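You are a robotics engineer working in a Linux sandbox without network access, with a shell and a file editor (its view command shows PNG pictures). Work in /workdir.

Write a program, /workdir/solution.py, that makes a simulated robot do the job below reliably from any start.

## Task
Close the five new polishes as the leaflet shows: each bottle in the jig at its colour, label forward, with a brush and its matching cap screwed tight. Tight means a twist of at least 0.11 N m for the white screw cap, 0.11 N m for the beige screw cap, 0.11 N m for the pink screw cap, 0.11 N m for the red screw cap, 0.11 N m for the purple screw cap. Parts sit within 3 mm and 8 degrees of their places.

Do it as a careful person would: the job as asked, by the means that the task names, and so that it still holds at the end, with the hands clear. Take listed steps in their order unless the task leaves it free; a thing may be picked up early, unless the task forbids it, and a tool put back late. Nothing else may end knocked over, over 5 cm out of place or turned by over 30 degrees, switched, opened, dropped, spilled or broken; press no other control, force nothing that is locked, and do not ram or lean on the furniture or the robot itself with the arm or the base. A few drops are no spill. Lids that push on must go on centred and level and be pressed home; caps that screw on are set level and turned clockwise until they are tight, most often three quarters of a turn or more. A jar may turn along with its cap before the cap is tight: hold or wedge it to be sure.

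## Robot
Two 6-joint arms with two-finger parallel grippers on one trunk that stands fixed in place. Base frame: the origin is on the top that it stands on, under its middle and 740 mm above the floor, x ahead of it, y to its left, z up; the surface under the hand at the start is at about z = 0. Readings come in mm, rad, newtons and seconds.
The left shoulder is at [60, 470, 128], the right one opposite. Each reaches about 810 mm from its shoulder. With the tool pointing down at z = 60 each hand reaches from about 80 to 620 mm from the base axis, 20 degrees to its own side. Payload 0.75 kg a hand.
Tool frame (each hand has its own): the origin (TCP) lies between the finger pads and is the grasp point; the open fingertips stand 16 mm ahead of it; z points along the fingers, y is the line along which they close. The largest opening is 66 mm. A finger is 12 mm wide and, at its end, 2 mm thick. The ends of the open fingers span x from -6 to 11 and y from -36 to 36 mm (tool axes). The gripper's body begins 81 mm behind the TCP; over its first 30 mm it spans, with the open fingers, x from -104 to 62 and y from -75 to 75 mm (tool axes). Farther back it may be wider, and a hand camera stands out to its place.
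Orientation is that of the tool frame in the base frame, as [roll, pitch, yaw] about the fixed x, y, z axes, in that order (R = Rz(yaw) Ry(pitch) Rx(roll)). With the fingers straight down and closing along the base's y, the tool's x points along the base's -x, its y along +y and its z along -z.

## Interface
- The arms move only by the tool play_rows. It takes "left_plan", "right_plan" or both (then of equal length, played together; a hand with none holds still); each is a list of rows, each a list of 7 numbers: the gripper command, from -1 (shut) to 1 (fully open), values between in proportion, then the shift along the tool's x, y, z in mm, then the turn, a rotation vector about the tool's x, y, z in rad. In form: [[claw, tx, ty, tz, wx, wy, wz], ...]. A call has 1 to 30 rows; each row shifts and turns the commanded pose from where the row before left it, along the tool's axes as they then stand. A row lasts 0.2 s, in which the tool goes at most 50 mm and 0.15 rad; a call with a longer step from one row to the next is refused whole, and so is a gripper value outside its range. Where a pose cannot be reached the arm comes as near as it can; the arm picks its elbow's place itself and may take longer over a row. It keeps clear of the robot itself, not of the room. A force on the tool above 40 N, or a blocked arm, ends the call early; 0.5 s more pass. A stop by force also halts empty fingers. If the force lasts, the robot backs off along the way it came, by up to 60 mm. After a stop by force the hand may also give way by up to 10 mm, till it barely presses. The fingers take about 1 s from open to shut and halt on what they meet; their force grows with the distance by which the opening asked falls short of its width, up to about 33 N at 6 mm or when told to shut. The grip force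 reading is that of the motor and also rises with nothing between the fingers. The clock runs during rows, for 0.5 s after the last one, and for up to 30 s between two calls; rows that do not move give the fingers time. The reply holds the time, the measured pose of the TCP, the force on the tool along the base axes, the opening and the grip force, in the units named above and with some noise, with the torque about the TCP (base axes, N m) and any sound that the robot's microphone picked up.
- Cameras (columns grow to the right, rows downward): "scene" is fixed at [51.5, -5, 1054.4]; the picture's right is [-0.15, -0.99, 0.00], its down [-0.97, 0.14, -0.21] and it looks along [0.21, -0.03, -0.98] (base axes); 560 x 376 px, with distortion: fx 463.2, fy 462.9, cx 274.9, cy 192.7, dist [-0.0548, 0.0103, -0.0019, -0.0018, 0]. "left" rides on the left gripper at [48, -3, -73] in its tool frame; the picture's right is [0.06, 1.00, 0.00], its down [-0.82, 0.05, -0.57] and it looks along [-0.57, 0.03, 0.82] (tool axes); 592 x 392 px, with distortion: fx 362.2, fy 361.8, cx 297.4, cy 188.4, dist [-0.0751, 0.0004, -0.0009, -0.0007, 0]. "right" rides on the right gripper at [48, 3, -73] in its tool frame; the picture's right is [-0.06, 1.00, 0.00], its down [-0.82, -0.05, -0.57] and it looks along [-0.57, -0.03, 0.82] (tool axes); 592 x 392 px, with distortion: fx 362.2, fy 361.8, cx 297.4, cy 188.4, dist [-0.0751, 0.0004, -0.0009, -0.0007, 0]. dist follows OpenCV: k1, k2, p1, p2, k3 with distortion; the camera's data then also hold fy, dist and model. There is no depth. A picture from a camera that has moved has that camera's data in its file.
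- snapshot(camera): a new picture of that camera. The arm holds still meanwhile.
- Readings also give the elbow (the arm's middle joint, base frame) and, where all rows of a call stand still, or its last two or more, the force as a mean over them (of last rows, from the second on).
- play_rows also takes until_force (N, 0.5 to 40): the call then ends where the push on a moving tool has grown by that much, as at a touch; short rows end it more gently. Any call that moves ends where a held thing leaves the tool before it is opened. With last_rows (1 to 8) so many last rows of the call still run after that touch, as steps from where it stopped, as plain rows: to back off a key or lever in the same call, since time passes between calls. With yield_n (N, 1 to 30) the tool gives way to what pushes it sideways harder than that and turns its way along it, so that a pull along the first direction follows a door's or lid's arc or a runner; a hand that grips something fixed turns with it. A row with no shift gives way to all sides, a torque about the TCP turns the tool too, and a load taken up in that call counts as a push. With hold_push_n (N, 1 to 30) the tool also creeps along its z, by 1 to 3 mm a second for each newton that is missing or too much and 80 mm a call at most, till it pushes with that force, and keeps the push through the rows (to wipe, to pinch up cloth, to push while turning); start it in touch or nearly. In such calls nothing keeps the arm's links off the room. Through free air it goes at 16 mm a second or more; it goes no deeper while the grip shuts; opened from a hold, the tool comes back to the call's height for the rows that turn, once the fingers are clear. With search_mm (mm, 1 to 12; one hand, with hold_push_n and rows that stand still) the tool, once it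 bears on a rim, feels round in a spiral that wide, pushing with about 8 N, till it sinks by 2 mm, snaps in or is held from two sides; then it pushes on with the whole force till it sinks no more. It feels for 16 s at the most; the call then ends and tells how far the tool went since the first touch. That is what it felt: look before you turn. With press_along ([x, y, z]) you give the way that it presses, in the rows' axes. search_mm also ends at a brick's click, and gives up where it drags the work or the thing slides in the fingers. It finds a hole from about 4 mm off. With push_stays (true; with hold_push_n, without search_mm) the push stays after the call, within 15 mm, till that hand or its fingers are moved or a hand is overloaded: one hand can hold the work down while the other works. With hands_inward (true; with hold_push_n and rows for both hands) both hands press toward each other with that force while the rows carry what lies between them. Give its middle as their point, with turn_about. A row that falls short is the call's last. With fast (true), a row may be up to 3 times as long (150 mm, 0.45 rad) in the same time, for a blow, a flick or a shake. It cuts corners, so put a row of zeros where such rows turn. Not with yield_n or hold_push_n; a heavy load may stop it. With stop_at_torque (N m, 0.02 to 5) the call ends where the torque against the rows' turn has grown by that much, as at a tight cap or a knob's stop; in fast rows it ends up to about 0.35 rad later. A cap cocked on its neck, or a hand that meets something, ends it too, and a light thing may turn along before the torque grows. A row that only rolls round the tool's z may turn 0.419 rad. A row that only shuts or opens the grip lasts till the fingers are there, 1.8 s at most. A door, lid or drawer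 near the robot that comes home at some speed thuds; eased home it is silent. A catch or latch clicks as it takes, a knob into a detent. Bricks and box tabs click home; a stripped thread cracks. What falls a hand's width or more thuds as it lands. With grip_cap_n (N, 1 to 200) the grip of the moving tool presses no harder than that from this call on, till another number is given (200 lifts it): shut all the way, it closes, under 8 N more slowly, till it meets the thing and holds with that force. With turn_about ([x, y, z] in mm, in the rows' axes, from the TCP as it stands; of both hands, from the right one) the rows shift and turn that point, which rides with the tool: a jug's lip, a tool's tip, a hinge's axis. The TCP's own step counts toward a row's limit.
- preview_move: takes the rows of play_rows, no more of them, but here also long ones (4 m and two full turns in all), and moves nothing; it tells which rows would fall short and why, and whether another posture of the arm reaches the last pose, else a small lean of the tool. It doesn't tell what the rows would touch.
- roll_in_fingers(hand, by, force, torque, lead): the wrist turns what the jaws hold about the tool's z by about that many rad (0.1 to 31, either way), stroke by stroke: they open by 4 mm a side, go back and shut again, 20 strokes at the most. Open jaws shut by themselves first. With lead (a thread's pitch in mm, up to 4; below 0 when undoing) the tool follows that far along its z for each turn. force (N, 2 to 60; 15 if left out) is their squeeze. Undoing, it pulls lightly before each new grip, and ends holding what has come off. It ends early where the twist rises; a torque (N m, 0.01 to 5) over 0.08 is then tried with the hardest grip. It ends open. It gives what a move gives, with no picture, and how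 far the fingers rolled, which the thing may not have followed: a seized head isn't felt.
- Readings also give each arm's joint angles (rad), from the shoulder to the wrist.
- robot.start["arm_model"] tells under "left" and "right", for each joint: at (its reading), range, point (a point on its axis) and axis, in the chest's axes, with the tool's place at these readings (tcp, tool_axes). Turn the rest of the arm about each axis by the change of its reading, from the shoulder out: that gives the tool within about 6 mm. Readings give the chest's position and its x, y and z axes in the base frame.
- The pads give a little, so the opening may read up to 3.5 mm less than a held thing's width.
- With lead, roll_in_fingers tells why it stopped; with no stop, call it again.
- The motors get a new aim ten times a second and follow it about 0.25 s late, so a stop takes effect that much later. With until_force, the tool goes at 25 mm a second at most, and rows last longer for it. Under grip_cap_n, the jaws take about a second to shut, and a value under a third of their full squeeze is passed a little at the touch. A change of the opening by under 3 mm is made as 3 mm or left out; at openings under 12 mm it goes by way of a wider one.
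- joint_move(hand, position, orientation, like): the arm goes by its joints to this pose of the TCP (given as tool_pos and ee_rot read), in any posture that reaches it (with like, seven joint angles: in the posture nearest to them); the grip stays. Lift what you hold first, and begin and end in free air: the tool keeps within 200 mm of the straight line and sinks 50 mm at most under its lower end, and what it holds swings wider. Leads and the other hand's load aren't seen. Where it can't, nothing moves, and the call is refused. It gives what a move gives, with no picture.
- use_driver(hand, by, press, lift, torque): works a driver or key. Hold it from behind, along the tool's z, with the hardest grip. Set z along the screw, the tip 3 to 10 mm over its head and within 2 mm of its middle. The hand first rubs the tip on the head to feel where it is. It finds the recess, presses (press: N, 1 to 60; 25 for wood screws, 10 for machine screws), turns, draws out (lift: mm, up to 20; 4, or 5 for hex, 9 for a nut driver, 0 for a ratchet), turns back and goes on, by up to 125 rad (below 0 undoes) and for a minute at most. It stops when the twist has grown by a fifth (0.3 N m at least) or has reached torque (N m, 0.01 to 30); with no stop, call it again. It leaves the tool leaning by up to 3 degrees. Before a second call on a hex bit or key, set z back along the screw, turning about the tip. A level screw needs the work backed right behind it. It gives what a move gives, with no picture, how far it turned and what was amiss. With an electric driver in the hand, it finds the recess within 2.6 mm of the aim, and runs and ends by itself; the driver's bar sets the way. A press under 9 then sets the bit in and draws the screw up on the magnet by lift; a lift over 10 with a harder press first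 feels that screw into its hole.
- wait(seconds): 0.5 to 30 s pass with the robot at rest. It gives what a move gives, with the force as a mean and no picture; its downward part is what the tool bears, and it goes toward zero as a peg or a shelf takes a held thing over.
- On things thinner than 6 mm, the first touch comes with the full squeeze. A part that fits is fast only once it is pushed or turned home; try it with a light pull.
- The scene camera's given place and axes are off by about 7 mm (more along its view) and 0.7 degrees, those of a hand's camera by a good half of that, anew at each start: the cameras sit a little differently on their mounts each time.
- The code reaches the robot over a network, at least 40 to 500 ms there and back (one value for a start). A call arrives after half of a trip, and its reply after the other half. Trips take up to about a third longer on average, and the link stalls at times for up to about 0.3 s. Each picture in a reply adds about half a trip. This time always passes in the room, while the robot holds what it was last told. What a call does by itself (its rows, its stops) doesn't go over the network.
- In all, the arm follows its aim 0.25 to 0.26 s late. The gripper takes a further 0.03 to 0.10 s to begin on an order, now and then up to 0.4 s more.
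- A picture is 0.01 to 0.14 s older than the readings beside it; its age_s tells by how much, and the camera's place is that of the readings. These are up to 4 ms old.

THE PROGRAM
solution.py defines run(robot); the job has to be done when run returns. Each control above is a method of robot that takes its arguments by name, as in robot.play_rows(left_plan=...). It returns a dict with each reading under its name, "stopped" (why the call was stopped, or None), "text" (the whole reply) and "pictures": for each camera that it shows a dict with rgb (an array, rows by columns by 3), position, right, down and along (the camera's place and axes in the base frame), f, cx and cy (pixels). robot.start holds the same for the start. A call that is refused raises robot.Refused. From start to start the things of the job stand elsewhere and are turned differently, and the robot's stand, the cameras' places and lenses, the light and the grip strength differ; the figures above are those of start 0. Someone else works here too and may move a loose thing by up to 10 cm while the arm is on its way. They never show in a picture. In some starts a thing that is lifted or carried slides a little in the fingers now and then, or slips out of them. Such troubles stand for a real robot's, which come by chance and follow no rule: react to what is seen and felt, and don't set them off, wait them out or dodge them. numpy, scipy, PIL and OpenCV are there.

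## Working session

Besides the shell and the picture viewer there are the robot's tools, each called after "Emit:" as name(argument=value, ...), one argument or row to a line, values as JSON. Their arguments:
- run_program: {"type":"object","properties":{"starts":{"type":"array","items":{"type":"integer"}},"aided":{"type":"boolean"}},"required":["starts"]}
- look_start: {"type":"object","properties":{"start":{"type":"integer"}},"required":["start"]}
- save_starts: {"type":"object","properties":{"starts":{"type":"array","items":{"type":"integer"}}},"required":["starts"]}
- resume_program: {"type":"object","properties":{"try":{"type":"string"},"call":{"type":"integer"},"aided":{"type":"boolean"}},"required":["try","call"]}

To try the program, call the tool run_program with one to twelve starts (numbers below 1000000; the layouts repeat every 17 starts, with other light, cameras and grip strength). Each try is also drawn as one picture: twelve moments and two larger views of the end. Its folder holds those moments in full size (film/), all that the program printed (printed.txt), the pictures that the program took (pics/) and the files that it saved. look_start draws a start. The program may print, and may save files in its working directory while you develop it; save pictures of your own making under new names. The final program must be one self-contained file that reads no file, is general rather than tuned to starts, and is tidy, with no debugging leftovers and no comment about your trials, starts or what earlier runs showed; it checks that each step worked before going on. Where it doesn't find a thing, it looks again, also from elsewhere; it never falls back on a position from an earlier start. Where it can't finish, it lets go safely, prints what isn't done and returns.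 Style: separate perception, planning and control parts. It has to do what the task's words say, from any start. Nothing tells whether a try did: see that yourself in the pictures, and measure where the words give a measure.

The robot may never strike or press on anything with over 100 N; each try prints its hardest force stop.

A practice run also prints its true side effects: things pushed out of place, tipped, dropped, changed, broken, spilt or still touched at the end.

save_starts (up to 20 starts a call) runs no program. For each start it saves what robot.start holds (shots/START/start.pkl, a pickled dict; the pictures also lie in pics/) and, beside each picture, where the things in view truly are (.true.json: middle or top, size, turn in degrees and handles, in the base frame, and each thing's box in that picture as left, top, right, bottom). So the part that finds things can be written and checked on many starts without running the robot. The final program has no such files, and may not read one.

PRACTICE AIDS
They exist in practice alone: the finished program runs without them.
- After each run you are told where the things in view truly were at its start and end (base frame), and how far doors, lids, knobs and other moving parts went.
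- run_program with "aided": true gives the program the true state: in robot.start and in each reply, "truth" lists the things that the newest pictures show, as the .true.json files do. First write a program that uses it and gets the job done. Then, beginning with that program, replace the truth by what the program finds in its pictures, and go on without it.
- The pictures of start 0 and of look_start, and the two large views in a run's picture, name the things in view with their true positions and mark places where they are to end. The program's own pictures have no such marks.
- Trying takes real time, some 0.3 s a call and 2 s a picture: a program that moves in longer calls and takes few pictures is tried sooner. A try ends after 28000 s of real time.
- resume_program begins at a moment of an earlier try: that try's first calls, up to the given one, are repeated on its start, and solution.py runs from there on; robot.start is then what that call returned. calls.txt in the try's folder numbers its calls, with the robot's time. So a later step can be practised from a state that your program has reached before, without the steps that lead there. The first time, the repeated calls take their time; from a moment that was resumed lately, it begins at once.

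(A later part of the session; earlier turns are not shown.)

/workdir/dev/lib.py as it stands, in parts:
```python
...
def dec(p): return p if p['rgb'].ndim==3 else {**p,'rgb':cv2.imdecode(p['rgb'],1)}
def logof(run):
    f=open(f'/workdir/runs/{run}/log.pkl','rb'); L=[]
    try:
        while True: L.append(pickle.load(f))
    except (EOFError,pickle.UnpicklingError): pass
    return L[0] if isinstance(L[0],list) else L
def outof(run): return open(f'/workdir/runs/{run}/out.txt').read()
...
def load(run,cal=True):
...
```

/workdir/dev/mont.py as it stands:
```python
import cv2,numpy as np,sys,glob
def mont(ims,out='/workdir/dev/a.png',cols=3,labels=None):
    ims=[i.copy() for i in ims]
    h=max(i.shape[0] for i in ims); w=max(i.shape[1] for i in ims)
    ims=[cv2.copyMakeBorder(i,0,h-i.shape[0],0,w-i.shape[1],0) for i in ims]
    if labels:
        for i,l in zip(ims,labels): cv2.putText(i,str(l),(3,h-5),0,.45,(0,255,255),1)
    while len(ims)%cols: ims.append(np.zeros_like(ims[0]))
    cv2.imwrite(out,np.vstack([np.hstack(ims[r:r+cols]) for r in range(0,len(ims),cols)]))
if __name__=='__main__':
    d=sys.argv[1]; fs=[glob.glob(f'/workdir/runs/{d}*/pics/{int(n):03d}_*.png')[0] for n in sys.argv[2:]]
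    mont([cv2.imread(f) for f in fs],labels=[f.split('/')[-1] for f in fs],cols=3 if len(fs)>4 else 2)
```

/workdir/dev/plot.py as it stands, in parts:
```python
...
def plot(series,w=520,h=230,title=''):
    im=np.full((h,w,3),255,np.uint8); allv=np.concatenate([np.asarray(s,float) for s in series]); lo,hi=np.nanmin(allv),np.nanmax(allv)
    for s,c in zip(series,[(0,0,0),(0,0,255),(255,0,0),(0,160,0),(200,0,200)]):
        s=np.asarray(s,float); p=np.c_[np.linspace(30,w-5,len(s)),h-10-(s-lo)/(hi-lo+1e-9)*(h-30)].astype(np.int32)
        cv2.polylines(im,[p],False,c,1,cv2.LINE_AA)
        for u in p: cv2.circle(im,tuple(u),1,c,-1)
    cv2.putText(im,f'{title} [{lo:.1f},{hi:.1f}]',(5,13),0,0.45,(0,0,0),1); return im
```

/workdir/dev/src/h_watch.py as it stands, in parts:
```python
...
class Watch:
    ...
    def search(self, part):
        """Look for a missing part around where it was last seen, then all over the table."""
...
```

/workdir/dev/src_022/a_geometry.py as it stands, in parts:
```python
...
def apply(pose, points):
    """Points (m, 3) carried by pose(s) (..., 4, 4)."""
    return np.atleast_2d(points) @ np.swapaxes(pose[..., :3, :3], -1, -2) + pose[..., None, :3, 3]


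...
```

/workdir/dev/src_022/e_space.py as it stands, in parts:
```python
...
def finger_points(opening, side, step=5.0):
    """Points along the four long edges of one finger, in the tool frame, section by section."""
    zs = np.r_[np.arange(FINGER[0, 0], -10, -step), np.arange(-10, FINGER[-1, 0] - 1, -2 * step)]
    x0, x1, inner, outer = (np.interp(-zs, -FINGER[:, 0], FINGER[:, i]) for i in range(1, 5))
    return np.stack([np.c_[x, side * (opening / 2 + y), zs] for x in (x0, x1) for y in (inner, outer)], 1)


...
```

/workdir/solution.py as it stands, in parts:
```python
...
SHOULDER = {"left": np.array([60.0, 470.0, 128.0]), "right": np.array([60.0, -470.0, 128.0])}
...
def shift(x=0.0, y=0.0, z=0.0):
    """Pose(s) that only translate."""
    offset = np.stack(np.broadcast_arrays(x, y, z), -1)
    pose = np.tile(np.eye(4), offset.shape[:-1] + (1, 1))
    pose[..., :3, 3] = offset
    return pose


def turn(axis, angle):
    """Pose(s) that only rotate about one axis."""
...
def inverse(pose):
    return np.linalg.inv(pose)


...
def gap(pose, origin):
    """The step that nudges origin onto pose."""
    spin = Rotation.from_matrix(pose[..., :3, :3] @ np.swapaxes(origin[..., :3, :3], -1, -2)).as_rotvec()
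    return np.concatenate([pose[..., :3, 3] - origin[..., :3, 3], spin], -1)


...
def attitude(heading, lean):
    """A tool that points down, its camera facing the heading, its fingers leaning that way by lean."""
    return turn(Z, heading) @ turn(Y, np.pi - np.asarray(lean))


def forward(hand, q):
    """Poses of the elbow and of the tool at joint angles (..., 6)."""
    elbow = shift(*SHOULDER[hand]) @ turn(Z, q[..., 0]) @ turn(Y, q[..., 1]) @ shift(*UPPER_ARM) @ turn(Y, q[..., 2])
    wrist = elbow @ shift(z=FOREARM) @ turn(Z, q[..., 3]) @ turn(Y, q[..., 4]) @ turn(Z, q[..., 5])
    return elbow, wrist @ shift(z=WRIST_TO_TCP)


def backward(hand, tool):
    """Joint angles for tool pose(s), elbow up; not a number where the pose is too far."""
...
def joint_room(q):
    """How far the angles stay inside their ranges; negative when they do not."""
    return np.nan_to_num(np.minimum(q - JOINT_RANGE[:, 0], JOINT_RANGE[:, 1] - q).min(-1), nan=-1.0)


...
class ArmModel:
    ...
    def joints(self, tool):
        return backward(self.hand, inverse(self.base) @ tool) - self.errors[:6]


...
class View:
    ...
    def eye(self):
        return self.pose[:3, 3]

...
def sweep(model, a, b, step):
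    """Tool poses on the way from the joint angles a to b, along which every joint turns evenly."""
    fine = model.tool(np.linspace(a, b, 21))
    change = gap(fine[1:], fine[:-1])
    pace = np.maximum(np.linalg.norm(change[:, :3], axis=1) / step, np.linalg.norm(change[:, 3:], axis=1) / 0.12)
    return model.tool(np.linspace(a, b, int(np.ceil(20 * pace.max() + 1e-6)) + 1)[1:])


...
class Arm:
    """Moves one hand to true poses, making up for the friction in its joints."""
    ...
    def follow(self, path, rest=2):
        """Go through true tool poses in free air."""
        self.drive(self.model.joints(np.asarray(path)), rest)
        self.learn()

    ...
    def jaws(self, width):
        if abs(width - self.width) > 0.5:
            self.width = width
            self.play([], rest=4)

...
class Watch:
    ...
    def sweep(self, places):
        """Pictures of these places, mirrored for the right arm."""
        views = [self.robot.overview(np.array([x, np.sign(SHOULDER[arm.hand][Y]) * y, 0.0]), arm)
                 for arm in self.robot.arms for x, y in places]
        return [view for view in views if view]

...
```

```bash
cd /workdir/runs; for s in 19 26; do echo == $s; grep -n -E "MOVE|SETBACK|LOST|CONFIRM|FELT|SCREWED|RESULT|cpu|!!" 023_start$s/out.txt | cut -c1-200 | tail -45; done
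```

```text
== 19
287:[350]   LOST brush [ 293.47 -296.59   59.62]
318:[382] MOVE brush 2 right -0.0 0.0 0.0 True 3.0 [ 294.41 -222.68   59.4 ]
331:[395]   LOST brush [ 294.25 -222.94   59.31]
359:[424] MOVE brush 3 right -0.0 0.0 0.0 True 2.7 [ 295.25 -185.58   57.98]
366:[436]   LOST brush [ 295.15 -186.1    57.96]
394:[464] MOVE brush 4 right -0.0 0.0 0.0 True 2.7 [ 295.53 -149.22   58.17]
400:[475]   LOST brush [ 295.5  -149.08   58.19]
420:[503] MOVE white cap 0 right 50.0 50.0 40.0 True 2.4 [ 189.03 -243.64   20.4 ]
427:[511]   LOST white cap [ 188.42 -243.58   19.38]
429:[511] SETBACK something was moved near the white cap
433:[520]   CONFIRM white cap [ 189.07 -244.33   20.13] 90.0 False 0.99
435:[520] MOVE white cap 0 right -50.0 50.0 40.0 True 2.5 [ 189.07 -244.33   20.13]
442:[531]   LOST white cap [ 188.58 -243.56   19.76]
464:[550]    !! stopped in row 2 (right hand): it sank and bears again, or is held from two []
465:[550]   FELT [ 0.61 -0.25 -0.13] , 0.0], [0.0, 0.0, 1.0]] stopped in row 2 (right hand): it sank and bears again, or is held from two sides; the commanded pose is now the measured one
477:[579]    !! stopped in row 15 (left hand): the torque grew by the amount asked; the com []
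480:[588]   SCREWED white cap True 2.1
484:[594] MOVE beige cap 1 right -50.0 50.0 40.0 True 2.5 [ 116.96 -101.49   11.36]
491:[607]   LOST beige cap [ 116.88 -101.59   10.63]
521:[656]    !! stopped in row 14 (left hand): the torque grew by the amount asked; the com []
524:[663]   SCREWED beige cap True 2.08
531:[671] MOVE pink cap 2 right -45.0 45.0 45.0 True 2.4 [ 184.74 -388.29   11.34]
537:[683]   LOST pink cap [ 184.52 -388.9    12.19]
566:[738]    !! stopped in row 15 (right hand): the torque grew by the amount asked; the co []
569:[745]   SCREWED pink cap True 2.07
571:[747] MOVE red cap 3 right 45.0 45.0 43.0 True 2.5 [ 172.61 -173.67   19.  ]
577:[759]   LOST red cap [ 172.46 -173.79   19.43]
596:[778]    !! stopped in row 2 (right hand): it sank and bears again, or is held from two []
597:[778]   FELT [-1.11  1.44  1.17] , 0.0], [0.0, 0.0, 1.0]] stopped in row 2 (right hand): it sank and bears again, or is held from two sides; the commanded pose is now the measured one
608:[807]    !! stopped in row 15 (right hand): the torque grew by the amount asked; the co []
611:[816]   SCREWED red cap True 2.09
613:[818] SETBACK no hand can bring the purple cap to its place
618:[825] SETBACK no hand can bring the purple cap to its place
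623:[831] SETBACK no hand can bring the purple cap to its place
628:[837] SETBACK no hand can bring the purple cap to its place
633:[843] SETBACK no hand can bring the purple cap to its place
638:[849] SETBACK no hand can bring the purple cap to its place
643:[855] SETBACK no hand can bring the purple cap to its place
648:[861] SETBACK no hand can bring the purple cap to its place
649:[864] RESULT white None
650:[864] RESULT beige None
651:[864] RESULT pink None
652:[864] RESULT red None
653:[864] RESULT purple cap
654:[864] cpu 121.50939482800001 MB 380
== 26
339:[390]   LOST brush [ 354.77 -194.37   58.05]
368:[418] MOVE brush 0 right -0.0 0.0 0.0 True 2.9 [ 354.76 -231.76   58.25]
378:[431]   LOST brush [ 354.67 -231.59   58.23]
400:[459] MOVE purple cap 4 right 90.0 90.0 0.0 False 3.0 [ 268.46 -287.36   19.34]
410:[472]   LOST purple cap [ 268.18 -287.65   19.41]
430:[496] MOVE purple cap 4 left -45.0 45.0 45.0 True 2.5 [188.2   -2.23  10.9 ]
437:[510]   LOST purple cap [187.75  -2.1   10.99]
466:[558]    !! stopped in row 15 (left hand): the torque grew by the amount asked; the com []
469:[565]   SCREWED purple cap True 2.09
471:[567] MOVE red cap 3 right 60.0 60.0 47.0 True 2.0 [ 213.23 -246.6    15.15]
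477:[580]   LOST red cap [ 213.18 -246.69   15.12]
504:[626]    !! stopped in row 15 (right hand): the torque grew by the amount asked; the co []
507:[634]   SCREWED red cap True 2.08
513:[639] MOVE pink cap 2 right -45.0 45.0 44.0 True 2.5 [ 316.66 -422.57   11.77]
519:[651]   LOST pink cap [ 316.51 -422.79   11.79]
546:[695]    !! stopped in row 15 (right hand): the torque grew by the amount asked; the co []
549:[701]   SCREWED pink cap True 2.06
555:[708] MOVE beige cap 1 right -45.0 45.0 45.0 True 2.5 [ 132.37 -178.08   11.9 ]
561:[720]   LOST beige cap [ 131.84 -178.24   11.54]
580:[739]    !! stopped in row 2 (right hand): it sank and bears again, or is held from two []
581:[739]   FELT [-0.92 -1.49 -0.25] n, tilt: [-0.304, 1.093] stopped in row 2 (right hand): it sank and bears again, or is held from two sides; the commanded pose is now the measured one
593:[768]    !! stopped in row 16 (right hand): the torque grew by the amount asked; the co []
596:[781]   SCREWED beige cap True 2.13
602:[788] MOVE white cap 0 right -45.0 45.0 46.0 True 1.0 [ 182.38 -401.41   11.71]
603:[789] SETBACK the right arm was stopped: out of reach
604:[791] MOVE white cap 0 right 40.0 40.0 51.0 True 0.9 [ 182.38 -401.41   11.71]
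605:[792] SETBACK the right arm was stopped: out of reach
606:[794] MOVE white cap 0 right -80.0 80.0 26.0 True 0.6 [ 182.38 -401.41   11.71]
607:[795] SETBACK the right arm was stopped: out of reach
608:[797] MOVE white cap 0 right 90.0 90.0 24.0 False 1.0 [ 182.38 -401.41   11.71]
609:[798] SETBACK the right arm was stopped: out of reach
610:[800] MOVE white cap 0 right 30.0 30.0 61.0 True 0.2 [ 182.38 -401.41   11.71]
611:[801] SETBACK the right arm was stopped: out of reach
612:[803] MOVE white cap 0 right -45.0 45.0 46.0 True 0.2 [ 182.38 -401.41   11.71]
613:[804] SETBACK the right arm was stopped: out of reach
614:[806] MOVE white cap 0 right -90.0 90.0 24.0 True 0.0 [ 182.38 -401.41   11.71]
615:[807] SETBACK the right arm was stopped: out of reach
616:[809] MOVE white cap 0 right 55.0 55.0 37.0 True -0.1 [ 182.38 -401.41   11.71]
617:[810] SETBACK the right arm was stopped: out of reach
618:[813] RESULT white cap
619:[813] RESULT beige None
620:[813] RESULT pink None
621:[813] RESULT red None
622:[813] RESULT purple None
623:[813] cpu 111.338664224 MB 373
```

```bash
cd /workdir/dev; cat lib.py t57.py t51.py; cat show.sh
```

```text
import glob,pickle,os,sys,time
_src=''.join(open(f).read() for f in sorted(glob.glob('/workdir/dev/src/[a-z]_*.py')) if 'shapes0' not in f)
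exec(compile(_src,'sol','exec'))
open('/tmp/sol','w').write(_src)
from mont import mont
np.set_printoptions(precision=2,suppress=True,linewidth=200)
RUNS=['012_start0','012_start15']+[f'013_start{s}' for s in (1,2,4,5,7,9,11,12,13,14,16)]
def rpose(r,h): return make_pose(Rotation.from_euler('xyz',r[h+'_ee_rot']).as_matrix(),r[h+'_tool_pos'])
def say(*a): print(*a)
def dec(p): return p if p['rgb'].ndim==3 else {**p,'rgb':cv2.imdecode(p['rgb'],1)}
def logof(run):
    f=open(f'/workdir/runs/{run}/log.pkl','rb'); L=[]
    try:
        while True: L.append(pickle.load(f))
    except (EOFError,pickle.UnpicklingError): pass
    return L[0] if isinstance(L[0],list) else L
def outof(run): return open(f'/workdir/runs/{run}/out.txt').read()
def calof(run):
    import ast,re
    return {h:np.array(e) for h,e in ast.literal_eval(re.findall(r'CAL (.*)',outof(run))[-1]).items()}
class Run:
    def __init__(s,run):
        s.name=run; s.L=logof(run); st=s.L[0][2]; s.out=outof(run)
        s.M={h:ArmModel(h,inverse(rpose(st,h))@camera_pose(st['pictures'][h])) for h in HANDS}
        for h,e in calof(run).items(): s.M[h].set_errors(e)
        s.snaps=[i for i,(n,k,r) in enumerate(s.L) if n=='snapshot']
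        for i in s.snaps[:36:3]: s.view(i)
        import re
        m=re.search(r'MAP jig \[(.*?)\] (\S+)',s.out); s.jig=shift(*map(float,m.group(1).split()))@turn(Z,np.radians(float(m.group(2))))
    def view(s,i):
        h=s.L[i][1]['camera']; last=next(r for n,k,r in s.L[i::-1] if 'left_opening' in r)
        v=View(dec(s.L[i][2]['pictures'][h]),s.M[h],last[h+'_opening']); v.call=i; v.truth=s.L[i][2].get('truth'); return v
def load(run,cal=True):
    L=logof(run); s=L[0][2]
    M={h:ArmModel(h,inverse(rpose(s,h))@camera_pose(s['pictures'][h])) for h in HANDS}; V=[]; truth={}
    if cal and os.path.exists(f'/workdir/dev/cal/{run}.pkl'):
        for h,e in pickle.load(open(f'/workdir/dev/cal/{run}.pkl','rb')).items(): M[h].set_errors(e)
    for i,(n,k,r) in enumerate(L):
        if 'left_tool_pos' in r: last=r
        for t in r.get('truth',[]): truth[t['name']+(str(t['centre']) if 'brush' in t['name'] else '')]=t
        if n=='snapshot':
            for h,p in r['pictures'].items():
                if h!='scene': v=View(dec(p),M[h],last[h+'_opening']); v.tag=r.get('tag'); v.truth=r.get('truth'); v.call=i; V.append(v)
    return M,V,truth
def tpose(t,z=None): return shift(t['centre'][0],t['centre'][1],t['foot_top_z'][0] if z is None else z)@turn(Z,np.radians(t['yaw']))
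def crop(v,p,half,size=260,outline=None,pose=None,gamma=1,col=(0,255,0)):
    c=v.project(np.array(p,float)); s=size/(2*half*v.scale(np.array(p,float)))
    A=np.array([[s,0,size/2-s*c[0]],[0,s,size/2-s*c[1]]]); im=cv2.warpAffine(v.picture['rgb'][...,::-1],A,(size,size),flags=cv2.INTER_CUBIC)
    if gamma!=1: im=(255*(im/255.)**gamma).astype(np.uint8)
    if outline is not None:
        S=outline[facing(outline,apply(inverse(pose),v.pose[:3,3])[0])]
        for u in v.project(apply(pose,S[:,POINT]))*s+A[:,2]: cv2.circle(im,tuple(np.round(u).astype(int)),0 if size<400 else 1,col,-1)
    return im
from lib import *
import re
def scene_of(R):
    sc=Scene(); sc.jig=R.jig; sc.mapped=True
    V=[R.view(i) for i in R.snaps[:36]]
    sc.leaflet,sc.rack=find_leaflet(V),find_rack(V)
    return sc
if __name__=='__main__':
    R=Run('021_start10'); sc=scene_of(R); M=R.M['right']
    i=max(j for j in range(505) if R.L[j][0]=='play_rows'); q=backward('right',rpose(R.L[i][2],'right')); print(q,M.tool(q))
    body=hand_spheres(22)
    for h in (0,20,40,60,90,120,160,210):
        t=shift(z=h)@M.tool(q); print(h,M.joints(t),clearance(M,t[None],body,sc.obstacles()),[round(float((distance(apply(t,body[:,:3]),o)-body[:,3]).min())) for o in sc.obstacles()])
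from lib import *
import sys
# t51 run calls... : montage of snapshots
L=logof(sys.argv[1]); ims=[]
for i in map(int,sys.argv[2:]):
    while L[i][0]!='snapshot': i+=1
    p=list(L[i][2]['pictures'].values())[0]
    im=dec(p)['rgb'][...,::-1].copy(); cv2.putText(im,str(i),(5,20),0,0.7,(0,255,0),2); ims.append(im)
while len(ims)%3: ims.append(0*ims[0])
cv2.imwrite('a.png',np.vstack([np.hstack(ims[j:j+3]) for j in range(0,len(ims),3)]))
# show.sh run from to
awk -v a=$2 -v b=$3 '{n=substr($1,2)+0} n>=a&&n<=b' /workdir/runs/$1/out.txt | sed 's/\[[-0-9., e]\{60,\}.*$//' | cut -c1-${4:-170}
```

```bash
cd /workdir/dev; sh show.sh 023_start100007 330 720 | grep -v -E "centre|descend|stroke|creep" | head -150
```

```text
[331]      alt 0.67 0.67 [-0.4   0.42 -0.02]
[331]   HOLD purple bottle [-0.21 -0.05  0.12  0.06 -0.23  0.01]  
[331]   AIM [ 0.1  -0.11  0.21] 0.69 0.29
[331]   over 26.0 [ 0.74  1.4  44.72]
[335]      alt 0.63 0.63 [-0.24  0.25 -0.08]
[335]   HOLD purple bottle [-0.03 -0.06 -0.09  0.05 -0.29  0.  ]  
[335]   AIM [-0.08  0.02  0.3 ] 0.7 0.23
[335]   over 18.0 [ 0.56  0.1  26.26]
[338]      alt 0.62 0.62 [-0.13  0.1  -0.2 ]
[338]   HOLD purple bottle [ 0.05 -0.02 -0.22  0.04 -0.36 -0.01]  
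[338]   AIM [0.28 0.09 0.35] 0.73 0.22
[338]   over 18.0 [-0.43 -0.69 18.27]
[349]   SEAT purple bottle [ 0.73 -0.59  1.04] 0.88
[353]   rack [ 0.34 -0.54  0.03  0.    0.01  0.11] 0.75 0.45
[353]   follow brush 0 False 0.0 [ 0.1  -0.84  0.24] [-0.07 -0.15  0.23 -0.    0.    0.  ] 0.95
[355]   rack [-0.19 -0.26  0.06  0.    0.01 -0.03] 0.72 0.44
[355]   follow brush 1 False 0.0 [ 0.14  0.29 -0.17] [ 0.18 -0.06  0.29  0.   -0.   -0.  ] 0.97
[355]   follow red cap 0 True 90.0 [-0.17  0.14  0.27] [-0.13  0.13  0.23  0.03 -0.01 -2.44] 1.12
[355]   evidence red cap [0. 3.] True
[355] MOVE brush 4 right -30.0 30.0 30.0 True 2.2 [ 298.57 -142.44   58.31]
[358]   follow brush 2 False 0.0 [-0.03 -0.04 -0.1 ] [ 0.01 -0.17 -0.03 -0.    0.   -0.  ] 0.84
[361]   follow brush 3 False 0.0 [ 0.06 -0.07 -0.09] [ 0.   -0.53  0.36 -0.01  0.    0.  ] 0.97
[367]   gripped brush 10.0 [ 0.4  -0.2  -0.2  -0.04  0.1  -0.48]
[367]   LOST brush [ 298.59 -142.56   58.12]
[369]      alt 0.62 0.61 [ 2.18  1.87 -4.75]
[369]   HOLD brush [ 0.44  0.07  0.25 -0.01 -0.03  0.01]  
[370] DROP 2/11 brush [317.48 -88.8  137.18]
[371] SETBACK in carry test drop
[373] SETBACK the brush did not get to its place
[377]   search brush [ 290.99 -115.62  256.25] [(array([313.,  72.,  28.]), 0.44), (array([303.,  34.,   4.]), 0.54), (array([292., -63.,  28.]), 0.59), (array([293., -53
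[381]   CONFIRM brush [ 298.48 -141.99   58.36] 1.0 True 0.88
[381] MOVE brush 4 right -30.0 30.0 30.0 True 2.2 [ 298.48 -141.99   58.36]
[384]   follow brush 2 False 0.0 [ 0.01 -0.01  0.01] [-0.02 -0.16  0.06  0.    0.    0.  ] 0.9
[388]   follow brush 3 False 0.0 [-0.04  0.02 -0.2 ] [-0.39 -0.06  0.28 -0.    0.01  0.  ] 0.87
[393]   gripped brush 10.0 [ 0.3  -0.8  -0.22 -0.17 -0.02 -0.11]
[393]   LOST brush [ 298.44 -141.98   58.17]
[395]      alt 0.63 0.63 [ 0.05  0.12 -0.  ]
[395]   HOLD brush [ 0.05  0.14  0.12 -0.04 -0.    0.03]  
[397]      alt 0.64 0.64 [ 0.27 -0.62 -0.04]
[397]   HOLD brush [ 0.03 -0.16 -0.    0.01  0.05 -0.01]  
[397]   AIM [0. 0. 0.] 0.0 0.0
[397]   over 52.5 [ 1.49  0.24 49.71]
[399]      alt 0.63 0.64 [ 0.28 -0.65 -0.05]
[399]   HOLD brush [ 0.05 -0.13 -0.04  0.02  0.03 -0.01]  
[399]   AIM [0. 0. 0.] 0.0 0.0
[399]   over 44.5 [-1.07  0.43 49.88]
[402]      alt 0.64 0.64 [ 0.33 -0.68 -0.08]
[402]   HOLD brush [ 0.09 -0.15 -0.03  0.03  0.   -0.02]  
[402]   AIM [0. 0. 0.] 0.0 0.0
[402]   over 44.5 [ 0.22  0.41 42.03]
[416]   SEAT brush [-0.29  0.83  0.23] 0.2
[420]   SEAT brush [-0.44 -0.06  0.04] 0.93
[424]   rack [-0.15 -0.9   0.11  0.01 -0.    0.06] 0.75 0.53
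[424]   follow brush 0 False 0.0 [-0.01 -0.85  0.53] [-0.15  0.01  0.42  0.    0.    0.  ] 0.94
[426]   rack [ 0.22 -1.55  0.    0.01 -0.05  0.08] 0.79 0.56
[426]   follow brush 1 False 0.0 [-0.97  0.99 -0.25] [-0.01  0.01 -0.   -0.    0.   -0.  ] 0.94
[426] MOVE brush 3 right -20.0 20.0 20.0 True 2.4 [ 297.89 -254.32   58.53]
[430]   follow brush 2 False 0.0 [ 0.85  0.55 -0.52] [ 0.24  0.08  0.46  0.   -0.   -0.  ] 0.96
[433]   follow brush 3 False 0.0 [-0.06  0.13  0.12] [ 0.33  0.09  0.7  -0.   -0.01  0.  ] 0.99
[439]   gripped brush 10.0 [ 0.25  0.15 -0.03 -0.05  0.14  0.2 ]
[439]   LOST brush [ 298.69 -253.63   58.13]
[441]      alt 0.61 0.61 [ 0.46 -1.12  0.32]
[441]   HOLD brush [ 0.21  0.17 -0.38 -0.07  0.44  0.03]  
[443]      alt 0.61 0.61 [-0.04  0.05  0.22]
[443]   HOLD brush [-0.04  0.01  0.05  0.01  0.22 -0.01]  
[443]   AIM [0.16 0.25 0.02] 0.74 0.15
[443]   over 52.5 [-0.75 -1.02 47.2 ]
[444]      alt 0.61 0.61 [-0.03  0.06  0.21]
[444]   HOLD brush [-0.03  0.    0.06  0.02  0.21 -0.01]  
[444]   AIM [0.33 0.15 0.04] 0.7 0.16
[444]   over 44.5 [-0.92 -0.92 47.19]
[451]      alt 0.61 0.61 [-0.01  0.03  0.21]
[451]   HOLD brush [-0.01  0.06  0.03  0.03  0.21 -0.01]  
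[451]   AIM [-0.14  0.32  0.01] 0.75 0.26
[451]   over 44.5 [ 0.09 -0.56 41.14]
[459]   FELT [ 1.43  2.69 -0.75] ent since the first touch: [0.1, -0.5, -0.7] chest position: [-0.2, 0.1, 128.0] chest axes: [[1.0, 0.0, 0.0001], [0.0, 1.0, 0.0], [-0.000
[463]   SEAT brush [-0.04 -0.04  0.05] 0.78
[466]   rack [-0.7   0.28  0.16  0.01  0.01 -0.27] 0.74 0.72
[466]   follow brush 0 False 0.0 [-0.62  0.84  0.66] [-0.06 -0.02  0.62 -0.    0.01  0.  ] 0.91
[468]   rack [-0.51 -0.27  0.01  0.   -0.01 -0.21] 0.69 0.46
[468]   follow brush 1 False 0.0 [-0.05 -0.25 -0.85] [-0.08 -0.23  0.05 -0.    0.   -0.  ] 0.96
[468]   follow purple cap 0 True 0.0 [-0.15 -0.07 -0.66] [-0.48 -0.94  0.19  0.01 -0.02  0.  ] 1.04
[468]   evidence purple cap [ 0. -2.] True
[468] MOVE brush 2 right -0.0 0.0 0.0 True 2.8 [ 298.37 -290.87   58.05]
[471]   follow brush 2 False 0.0 [ 0.2   0.1  -0.12] [-0.15 -0.02  0.69 -0.    0.    0.  ] 0.92
[474]   follow brush 3 False 0.0 [0.06 0.01 0.  ] [-0.16 -0.09  0.68 -0.    0.    0.  ] 0.94
[480]   gripped brush 10.1 [-0.91 -0.23 -0.78  0.05  0.05 -0.1 ]
[480]   LOST brush [ 298.63 -290.76   57.93]
[482]      alt 0.58 0.58 [ 2.97  3.94 -7.51]
[482]   HOLD brush [0.29 0.03 0.29 0.02 0.25 0.  ]  
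[484]      alt 0.62 0.56 [-3.77  7.66  2.35]
[484]   HOLD brush [-0.09  0.05 -0.03  0.    0.21 -0.  ]  
[484]   AIM [ 0.19 -0.35  0.08] 0.84 0.8
[484]   over 52.5 [ 1.4   1.08 50.23]
[486]      alt 0.6 0.59 [-0.83  1.73  0.45]
[486]   HOLD brush [-0.09  0.05 -0.04  0.01  0.2  -0.  ]  
[486]   AIM [ 0.42 -0.23  0.08] 0.83 0.85
[486]   over 44.5 [-0.06 -1.38 50.69]
[488]      alt 0.61 0.61 [-0.05  0.    0.17]
[488]   HOLD brush [-0.05  0.05  0.    0.01  0.17 -0.  ]  
[488]   AIM [ 0.22 -0.22  0.1 ] 0.82 0.77
[488]   over 44.5 [ 0.1   0.67 41.42]
[503]   SEAT brush [0.27 0.19 0.38] 0.83
[506]   rack [-1.1   0.08  0.1  -0.06 -0.   -0.27] 0.66 0.83
[506]   follow brush 0 False 0.0 [-0.62  0.74  0.26] [ 0.06  0.16  0.11  0.   -0.    0.  ] 1.01
[506]   follow white cap 0 True 90.0 [-0.08 -0.08  0.57] [-0.23 -0.17 -0.03  0.01  0.    1.51] 0.96
[506]   evidence white cap [-0.39  2.58] True
[506]   follow red cap 1 True 90.0 [ 0.07 -0.18 -0.49] [-1.9   1.3   1.31  0.02 -0.01 -3.11] 1.01
[506]   follow purple cap 1 True 0.0 [-0.11 -0.1   0.5 ] [-0.48 -0.54  0.04 -0.02  0.01 -0.  ] 1.09
[506]   evidence purple cap [ 0. -2.] True
[508]   rack [-1.19  0.44  0.02 -0.02 -0.03 -0.12] 0.7 0.7
[508]   follow brush 1 False 0.0 [-0.35 -0.65 -0.49] [-0.13  0.14  0.02  0.    0.   -0.  ] 0.93
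[508] MOVE brush 1 right -0.0 0.0 0.0 True 2.8 [ 297.58 -180.37   58.02]
[511]   follow brush 2 False 0.0 [0.14 0.08 0.1 ] [0.11 0.   0.7  0.   0.01 0.  ] 0.89
[515]   follow brush 3 False 0.0 [ 0.11 -0.07  0.02] [ 0.01 -0.15  0.68 -0.    0.01  0.  ] 0.89
[520]   gripped brush 10.1 [-1.2  -0.93 -1.99 -0.18  0.25 -0.01]
[520]   LOST brush [ 297.83 -180.36   58.14]
[522]      alt 0.52 0.55 [ 3.08  3.06 -7.67]
[522]   HOLD brush [ 0.21 -0.01  0.24 -0.01  0.28  0.  ]  
[524] DROP 6/6 brush [258.3    2.04 131.89]
[525] SETBACK in carry test drop
[527] SETBACK the brush did not get to its place
[531]   search brush [241.97  25.88 203.32] [(array([286., -25.,  27.]), 0.85), (array([251., -54.,  66.]), 0.33), (array([258.,  -0.,  66.]), 0.87)]
[537]   CONFIRM brush [257.89   0.06  64.37] 1.0 True 0.79
[539]   rack [-1.55 -0.02  0.18 -0.    0.01 -0.27] 0.66 0.77
[539]   follow brush 0 False 0.0 [0.11 0.2  0.74] [ 0.   -0.03  0.73 -0.01 -0.   -0.  ] 0.84
[539]   follow red cap 1 True 90.0 [-0.01 -0.37 -0.66] [-2.47  0.27  1.17  0.02 -0.01  4.43] 0.9
[539]   follow purple cap 2 False 0.0 [-0.42 -0.66  0.12] [-0.53 -0.26  0.59 -0.01  0.   -0.  ] 1.0
[541]   rack [ 0.11 -0.63  0.07 -0.01  0.    0.12] 0.81 0.62
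[541]   follow brush 1 False 0.0 [ 0.12 -0.29 -1.02] [-0.05 -0.26  0.12 -0.    0.    0.  ] 0.96
[541]   follow purple cap 3 False 0.0 [-0.19 -0.2  -0.24] [-0.38 -0.45 -0.05  0.03  0.03  0.  ] 1.05
[541] MOVE brush 0 right -0.0 0.0 0.0 True 2.8 [ 297.41 -217.56   58.16]
[544]   follow brush 2 False 0.0 [-0.02  0.04 -0.  ] [ 0.2  -0.07  0.75  0.   -0.    0.  ] 0.97
[547]   follow brush 3 False 0.0 [ 0.01  0.14 -0.02] [ 0.26  0.04  0.8   0.   -0.01  0.  ] 0.9
[553]   gripped brush 10.1 [-0.71 -0.34 -0.64 -0.16 -0.07  0.05]
[553]   LOST brush [ 297.4  -217.38   58.14]
[555]      alt 0.54 0.52 [  5.92   6.14 -12.56]
[555]   HOLD brush [ 0.12  0.   -0.05 -0.03  0.4   0.  ]  
[557]      alt 0.6 0.6 [-0.7   1.9   0.46]
[557]   HOLD brush [ 0.02  0.05  0.14 -0.03  0.2   0.  ]  
[557]   AIM [-0.16 -0.06  0.06] 0.8 0.83
[557]   over 52.5 [ 0.75 -0.3  52.2 ]
[558]      alt 0.61 0.63 [-0.71  1.9   0.47]
[558]   HOLD brush [ 0.    0.04  0.16 -0.04  0.21  0.  ]  
[558]   AIM [-0.19 -0.13  0.04] 0.81 0.83
[558]   over 44.5 [ 0.77 -0.23 52.19]
[562]      alt 0.56 0.57 [-0.7   1.89  0.45]
[562]   HOLD brush [ 0.04  0.02  0.13 -0.04  0.18  0.  ]  
[562]   AIM [-0.1  -0.42  0.07] 0.8 0.8
[562]   over 44.5 [ 0.39  0.4  44.91]
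```

```bash
cd /workdir/dev; python t51.py 023_start100007 531 534 537 416 420 463
```

```text
(no output)
```

View /workdir/dev/a.png

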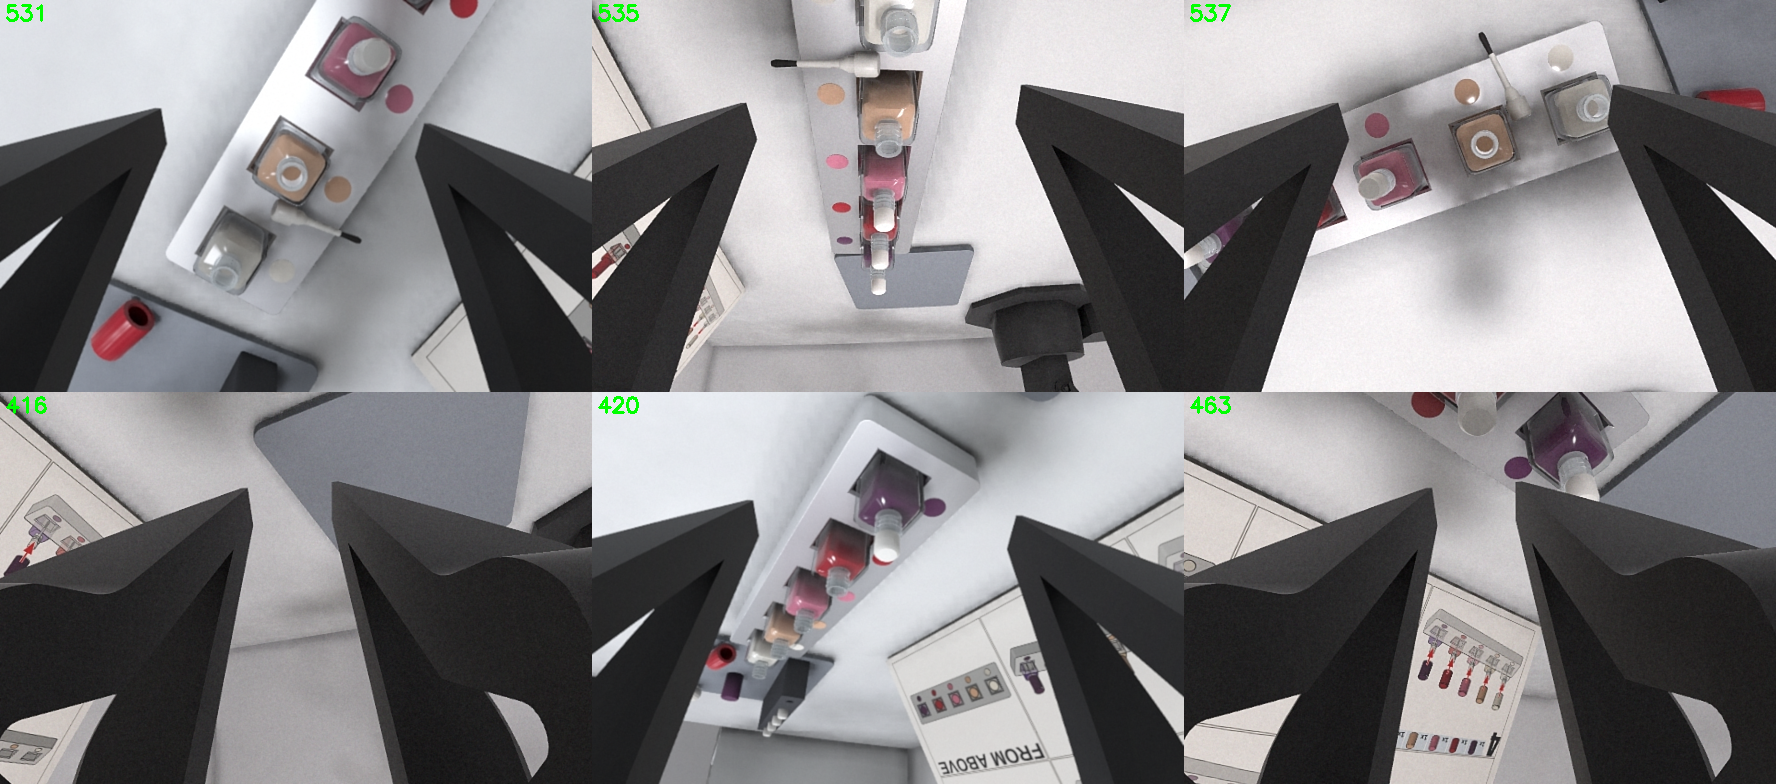

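```bash
cd /workdir/dev; cat > t70.py <<'E'
from lib import *
L=logof('023_start26')
for i in range(786,812):
    n,k,r=L[i]
    if n=='play_rows':
        t=r['text']; 
        print(i,len(k.get('right_plan',k.get('left_plan'))),np.array(r['right_tool_pos']),np.array(r['right_joint angles']),[l[:400] for l in t.split('\n') if 'reach' in l])
E
python t70.py
```

```text
787 24 [ 231.8 -423.    98.6] [ 0.22 -0.45  0.    2.46  0.04  1.22 -2.59] []
789 30 [ 194.9 -417.9   66.9] [-0.07 -0.09  0.    2.45  0.32  1.43  0.05] ["right hand out of reach, approached as far as the arm can: row 27 (row 27: the arm would meet the robot's body; short by 0.0 mm and 0.052 rad)"]
790 2 [ 194.7 -417.8   66.4] [-0.07 -0.09  0.    2.45  0.32  1.43  0.05] []
791 9 [ 195.5 -418.1  125.4] [-0.08 -0.23  0.    2.35  0.32  1.66  0.13] []
792 25 [ 192.8 -413.5   81.9] [-0.14 -0.04  0.    2.42  0.38  1.55 -1.94] ["right hand out of reach, approached as far as the arm can: row 18 (row 18: the arm would meet the robot's body; short by 3.0 mm and 0.122 rad)"]
793 2 [ 192.7 -413.5   81.8] [-0.14 -0.04  0.    2.42  0.38  1.55 -1.94] []
794 7 [ 190.6 -413.7  123.5] [-0.14 -0.15  0.    2.36  0.38  1.71 -1.88] []
795 29 [ 191.6 -408.6   87.3] [ 0.39 -0.24  0.    2.4   0.04  1.45  1.25] ["right hand out of reach, approached as far as the arm can: row 26 (row 26: the arm would meet the robot's body; short by 15.0 mm and 0.0 rad)"]
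796 2 [ 191.5 -408.7   87.1] [ 0.39 -0.24  0.    2.4   0.04  1.45  1.25] []
797 6 [ 190.3 -409.2  123.5] [ 0.39 -0.31  0.    2.33  0.04  1.59  1.25] []
798 30 [ 188.6 -405.3   89.1] [ 0.51 -0.26  0.    2.41 -0.03  1.44 -0.65] ["right hand out of reach, approached as far as the arm can: row 18 (row 18: the arm would meet the robot's body; short by 1.0 mm and 0.07 rad)"]
799 2 [ 188.4 -405.5   89. ] [ 0.51 -0.26  0.    2.41 -0.03  1.44 -0.65] []
800 6 [ 186.8 -406.4  124.2] [ 0.51 -0.33  0.    2.34 -0.03  1.59 -0.66] []
801 21 [ 189.6 -410.8   96.8] [-0.22  0.06  0.    2.4   0.45  1.69 -2.61] ["right hand out of reach, approached as far as the arm can: row 17 (row 17: the arm would meet the robot's body; short by 6.0 mm and 0.0 rad)"]
802 2 [ 189.6 -410.7   96.5] [-0.22  0.06  0.    2.4   0.45  1.69 -2.61] []
803 6 [ 188.4 -410.9  124.4] [-0.22 -0.02  0.    2.37  0.46  1.79 -2.56] []
804 30 [ 189.4 -412.    86.2] [-0.16 -0.03  0.    2.42  0.4   1.58 -0.45] ["right hand out of reach, approached as far as the arm can: row 19 (row 19: the arm would meet the robot's body; short by 2.0 mm and 0.122 rad)"]
805 2 [ 189.1 -411.9   86.1] [-0.16 -0.03  0.    2.42  0.4   1.58 -0.45] []
806 7 [ 187.8 -412.3  125.6] [-0.16 -0.15  0.    2.38  0.4   1.73 -0.38] []
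807 19 [ 191.3 -408.    87.2] [ 0.54 -0.27  0.    2.42 -0.07  1.42  1.41] ["right hand out of reach, approached as far as the arm can: row 16 (row 16: the arm would meet the robot's body; short by 15.0 mm and 0.0 rad)"]
808 2 [ 191.1 -408.1   87. ] [ 0.54 -0.27  0.    2.42 -0.07  1.42  1.41] []
809 6 [ 189.5 -409.4  124.2] [ 0.54 -0.34  0.    2.35 -0.07  1.58  1.39] []
810 30 [ 187.2 -408.9   97.7] [-0.01 -0.23  0.    2.44  0.32  1.52 -2.36] ["right hand out of reach, approached as far as the arm can: row 29 (row 29: the arm would meet the robot's body; short by 6.0 mm and 0.0 rad)"]
811 2 [ 187.2 -408.9   97.2] [-0.01 -0.23  0.    2.44  0.32  1.52 -2.36] []
```

```bash
cd /workdir/dev; python - <<'E'
from lib import *
ims=[]
for run,calls in (('023_start26',[786,788]),('023_start19',[818,825])):
    L=logof(run)
    for i in calls:
        while L[i][0]!='snapshot': i-=1
        im=dec(list(L[i][2]['pictures'].values())[0])['rgb'][...,::-1].copy(); cv2.putText(im,run+' '+str(i),(5,20),0,0.7,(0,255,0),2); ims.append(im)
out=outof('023_start100005')
import re
L=logof('023_start100005')
for pat in ('pink cap to','red bottle to'):
    i=int(re.findall(r'\[(\d+)\] SETBACK no hand can bring the '+pat,out)[1])
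    while L[i][0]!='snapshot': i-=1
    im=dec(list(L[i][2]['pictures'].values())[0])['rgb'][...,::-1].copy(); cv2.putText(im,str(i),(5,20),0,0.7,(0,255,0),2); ims.append(im)
cv2.imwrite('a.png',np.vstack([np.hstack(ims[j:j+3]) for j in range(0,len(ims),3)]))
E
```

```text
(no output)
```

View /workdir/dev/a.png

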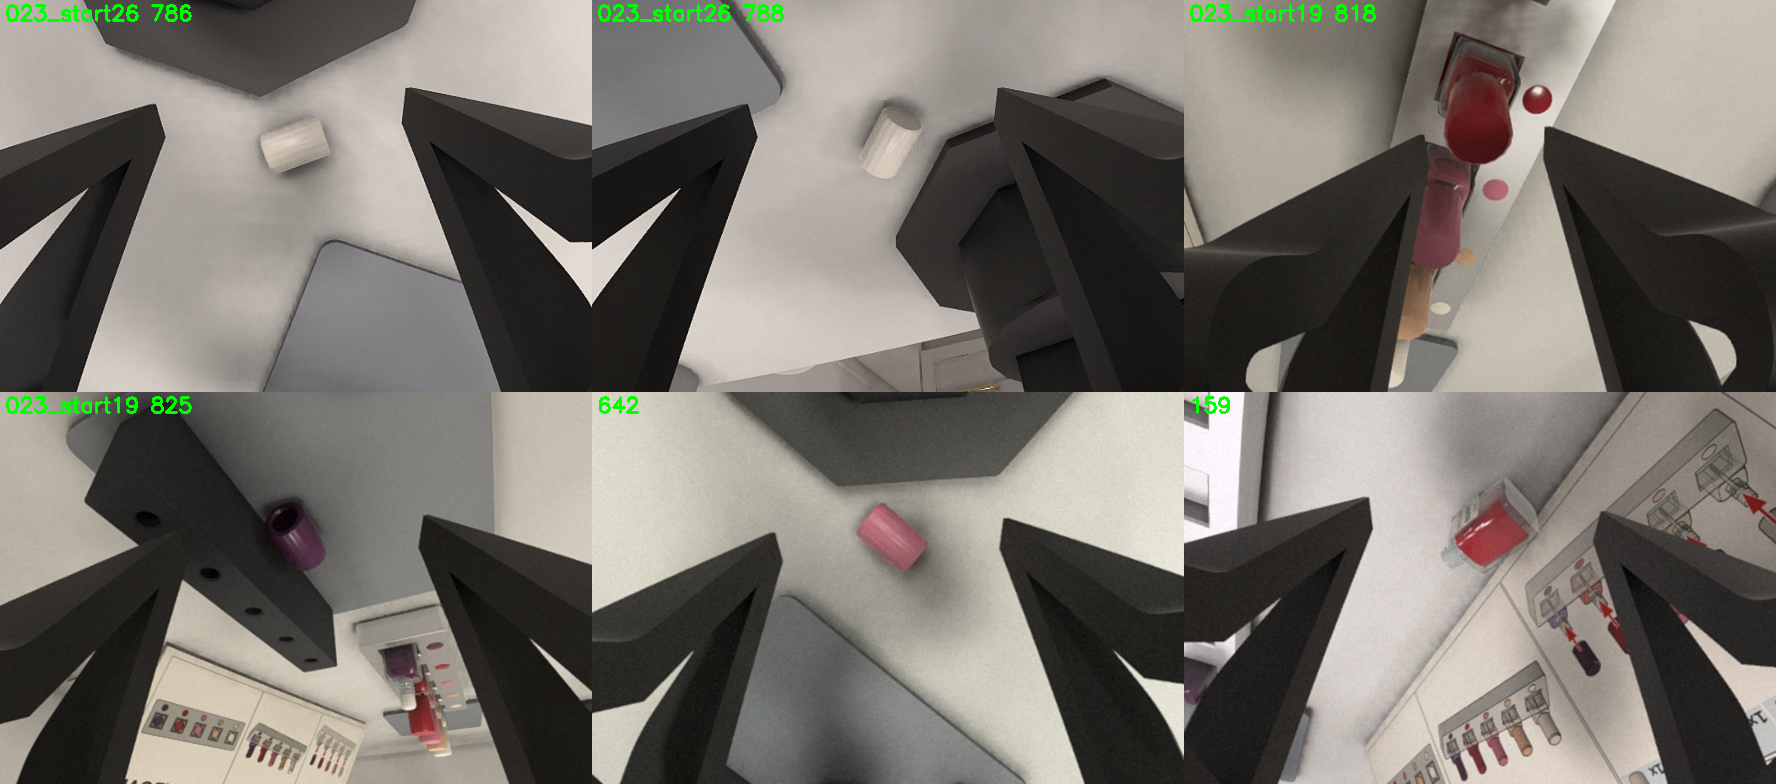

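```bash
cd /workdir/dev; cp -r src src_023; cat > exp6.py <<'E'


import pickle
def run(robot):
    arm=Arm(robot,'right'); rng=np.random.default_rng(1); out=[]
    arm.follow(sweep(arm.model,arm.q,arm.model.joints(shift(280,-400,150)@attitude(0,0)),35))
    for width,count in ((31,700),(66,150)):
        arm.jaws(width); n=0
        here=forward('right',arm.aim)[1]
        while n<count:
            az=np.radians(rng.uniform(-10,100)); u=np.array([np.cos(az),np.sin(az),0]); z=rng.choice([12,20,40,60,80,100,120])+rng.uniform(0,10)
            A=turn(Z,rng.uniform(0,6.28))@turn(Y,np.pi-np.radians(rng.uniform(0,85)))@turn(Z,rng.uniform(0,6.28))
            if n%3==0: A=turn(Z,az+np.pi+rng.normal()*0.6)@turn(Y,np.pi-np.radians(rng.uniform(0,85)))@turn(Z,rng.integers(4)*np.pi/2+rng.normal()*0.15)
            rs=np.linspace(215,103,29)
            P=shift(*(SHOULDER['right']*[1,1,0]+rs[:,None]*u+[0,0,z]).T)@A
            q=backward('right',P); ok=np.cumprod(joint_room(q)>0.02).astype(bool)
            if ok.sum()<19: continue
            P=P[ok]; seq=np.concatenate([here[None],P]); steps=gap(inverse(seq[:-1])@seq[1:],np.eye(4))
            try: r=robot.preview_move(right_plan=[[width/33-1,*map(float,s)] for s in steps]); t=r['text']
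            except robot.Refused as e: t='REFUSED '+str(e)
            out.append((width,P,t)); n+=1
            if n<3: print(t)
    pickle.dump(out,open('probe.pkl','wb'))
E
cat src/[a-z]_*.py exp6.py > ../solution.py; echo 'def say(*a): pass' >> ../solution.py
```

```text
(no output)
```

Emit:
run_program(
  starts=[26],
  aided=true,
)

```text
start 26: the program ran to its end; ended at 313 s after 853 calls; force stops 0; side effects: none; picture: runs/024_start26/film.png
truly, at the start (base frame, mm): capping jig middle [324.0, -8.0, 12.0], turned 116.0 degrees; square white bottle middle [274.0, 268.0, 34.0], turned -90.0 degrees; polish brush middle [353.0, -194.0, 38.0], turned -90.0 degrees; square beige bottle middle [346.0, 206.0, 34.0], turned -90.0 degrees; polish brush middle [353.0, -231.0, 38.0], turned -90.0 degrees; square pink bottle middle [274.0, 330.0, 34.0], turned -90.0 degrees; polish brush middle [353.0, -268.0, 38.0], turned -90.0 degrees; square red bottle middle [343.0, 286.0, 34.0], turned -141.0 degrees; polish brush middle [353.0, -305.0, 38.0], turned -90.0 degrees; square purple bottle middle [274.0, 206.0, 34.0], turned -90.0 degrees; polish brush middle [353.0, -342.0, 38.0], turned -90.0 degrees; white screw cap middle [180.0, -401.0, 11.0], turned -141.0 degrees; beige screw cap middle [130.0, -178.0, 11.0], turned -83.0 degrees; pink screw cap middle [314.0, -423.0, 11.0], turned 93.0 degrees; red screw cap middle [211.0, -246.0, 15.0], turned 148.0 degrees; purple screw cap middle [267.0, -287.0, 19.0], turned 15.0 degrees
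truly, at the end (base frame, mm): capping jig middle [324.0, -8.0, 12.0], turned 116.0 degrees; square white bottle middle [274.0, 268.0, 34.0], turned -90.0 degrees; square beige bottle middle [346.0, 206.0, 34.0], turned -90.0 degrees; square pink bottle middle [274.0, 330.0, 34.0], turned -90.0 degrees; square red bottle middle [343.0, 286.0, 34.0], turned -141.0 degrees; square purple bottle middle [274.0, 206.0, 34.0], turned -90.0 degrees; polish brush middle [353.0, -342.0, 38.0], turned -90.0 degrees; white screw cap middle [180.0, -401.0, 11.0], turned -141.0 degrees; beige screw cap middle [130.0, -178.0, 11.0], turned -83.0 degrees; pink screw cap middle [314.0, -423.0, 11.0], turned 93.0 degrees; red screw cap middle [211.0, -246.0, 15.0], turned 148.0 degrees; purple screw cap middle [267.0, -287.0, 19.0], turned 15.0 degrees; cap board middle [310.0, -268.0, 27.0], turned -90.0 degrees; polish batch leaflet middle [545.0, 0.0, 133.0], turned -88.0 degrees; bottle board middle [310.0, 268.0, 4.0], turned -90.0 degrees
right hand would fall short: row 28, 29 (row 28: the arm would meet the robot's body; short by 4.0 mm and 0.0 rad; no clear posture reaches the last pose from here; it does with the tool turned by [0.436, -0.209, -0.192] rad about the base axes)
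every row is in reach
right hand would fall short: row 19, 20, 21, 22, 23, 24, 25, 26, 27, 28, 29 (row 19: the arm would meet the robot's body; short by 4.0 mm and 0.0 rad; no clear posture reaches the last pose from here)
every row is in reach
```

```bash
cd /workdir/dev; cat > t71.py <<'E'
from lib import *
import re,collections
D=pickle.load(open('/workdir/runs/024_start26/probe.pkl','rb'))
print(collections.Counter(re.sub(r'[-\d.,\[\] ]+',' ',t)[:110] for w,P,t in D).most_common(12))
B=[];F=[]
for w,P,t in D:
    m=re.search(r"\(row (\d+): the arm would meet the robot's body",t)
    if m:
        k=int(m.group(1))
        if k>1: B.append((w,P[k-2],P[k-1]))
    elif 'every row' in t: F.append((w,P[-1]))
print(len(B),len(F))
pickle.dump((B,F),open('guard.pkl','wb'))
import matplotlib; matplotlib.use('Agg'); import matplotlib.pyplot as plt
fig,ax=plt.subplots(2,3,figsize=(18,11))
c=SHOULDER['right']*[1,1,0]
for w,a,b in B:
    p=a[:3,3]-c; lean=np.degrees(np.arccos(-a[Z,Z]))
    ax[0,0].scatter(np.hypot(*p[:2]),p[2],c=[lean],vmin=0,vmax=85,s=10); ax[0,1].scatter(p[0],p[1],c=[p[2]],vmin=0,vmax=130,s=10)
# free space: all accepted sphere centres
pts=[]
for w,a in [(w,a) for w,a,b in B]+F:
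    f=np.vstack([finger_points(w,s).reshape(-1,3) for s in (-1,1)]); pts.append(apply(a,f)-c)
pts=np.vstack(pts); ax[1,0].plot(np.hypot(pts[:,0],pts[:,1]),pts[:,2],',' ); ax[1,0].set_xlim(50,200)
for lo,hi,k in ((0,30,1),(50,80,2)):
    s=(pts[:,2]>lo)&(pts[:,2]<hi); ax[1,k].plot(pts[s,0],pts[s,1],'.',ms=1); ax[1,k].set_xlim(-50,200); ax[1,k].set_ylim(-50,200)
plt.savefig('a.png',dpi=80)
E
python t71.py
```

```text
[("right hand would fall short: row (row : the arm would meet the robot's body; short by mm and rad; no clear pos", 611), ('every row is in reach', 148), ('right hand would fall short: row (row : joint at its end ( is at the shoulder); short by mm and rad; no clear ', 70), ('right hand would fall short: row (row : joint at its end ( is at the shoulder); short by mm and rad; another p', 21)]
586 148Traceback (most recent call last):
  File "/workdir/dev/t71.py", line 14, in <module>
    import matplotlib; matplotlib.use('Agg'); import matplotlib.pyplot as plt
    ^^^^^^^^^^^^^^^^^
ModuleNotFoundError: No module named 'matplotlib'
```

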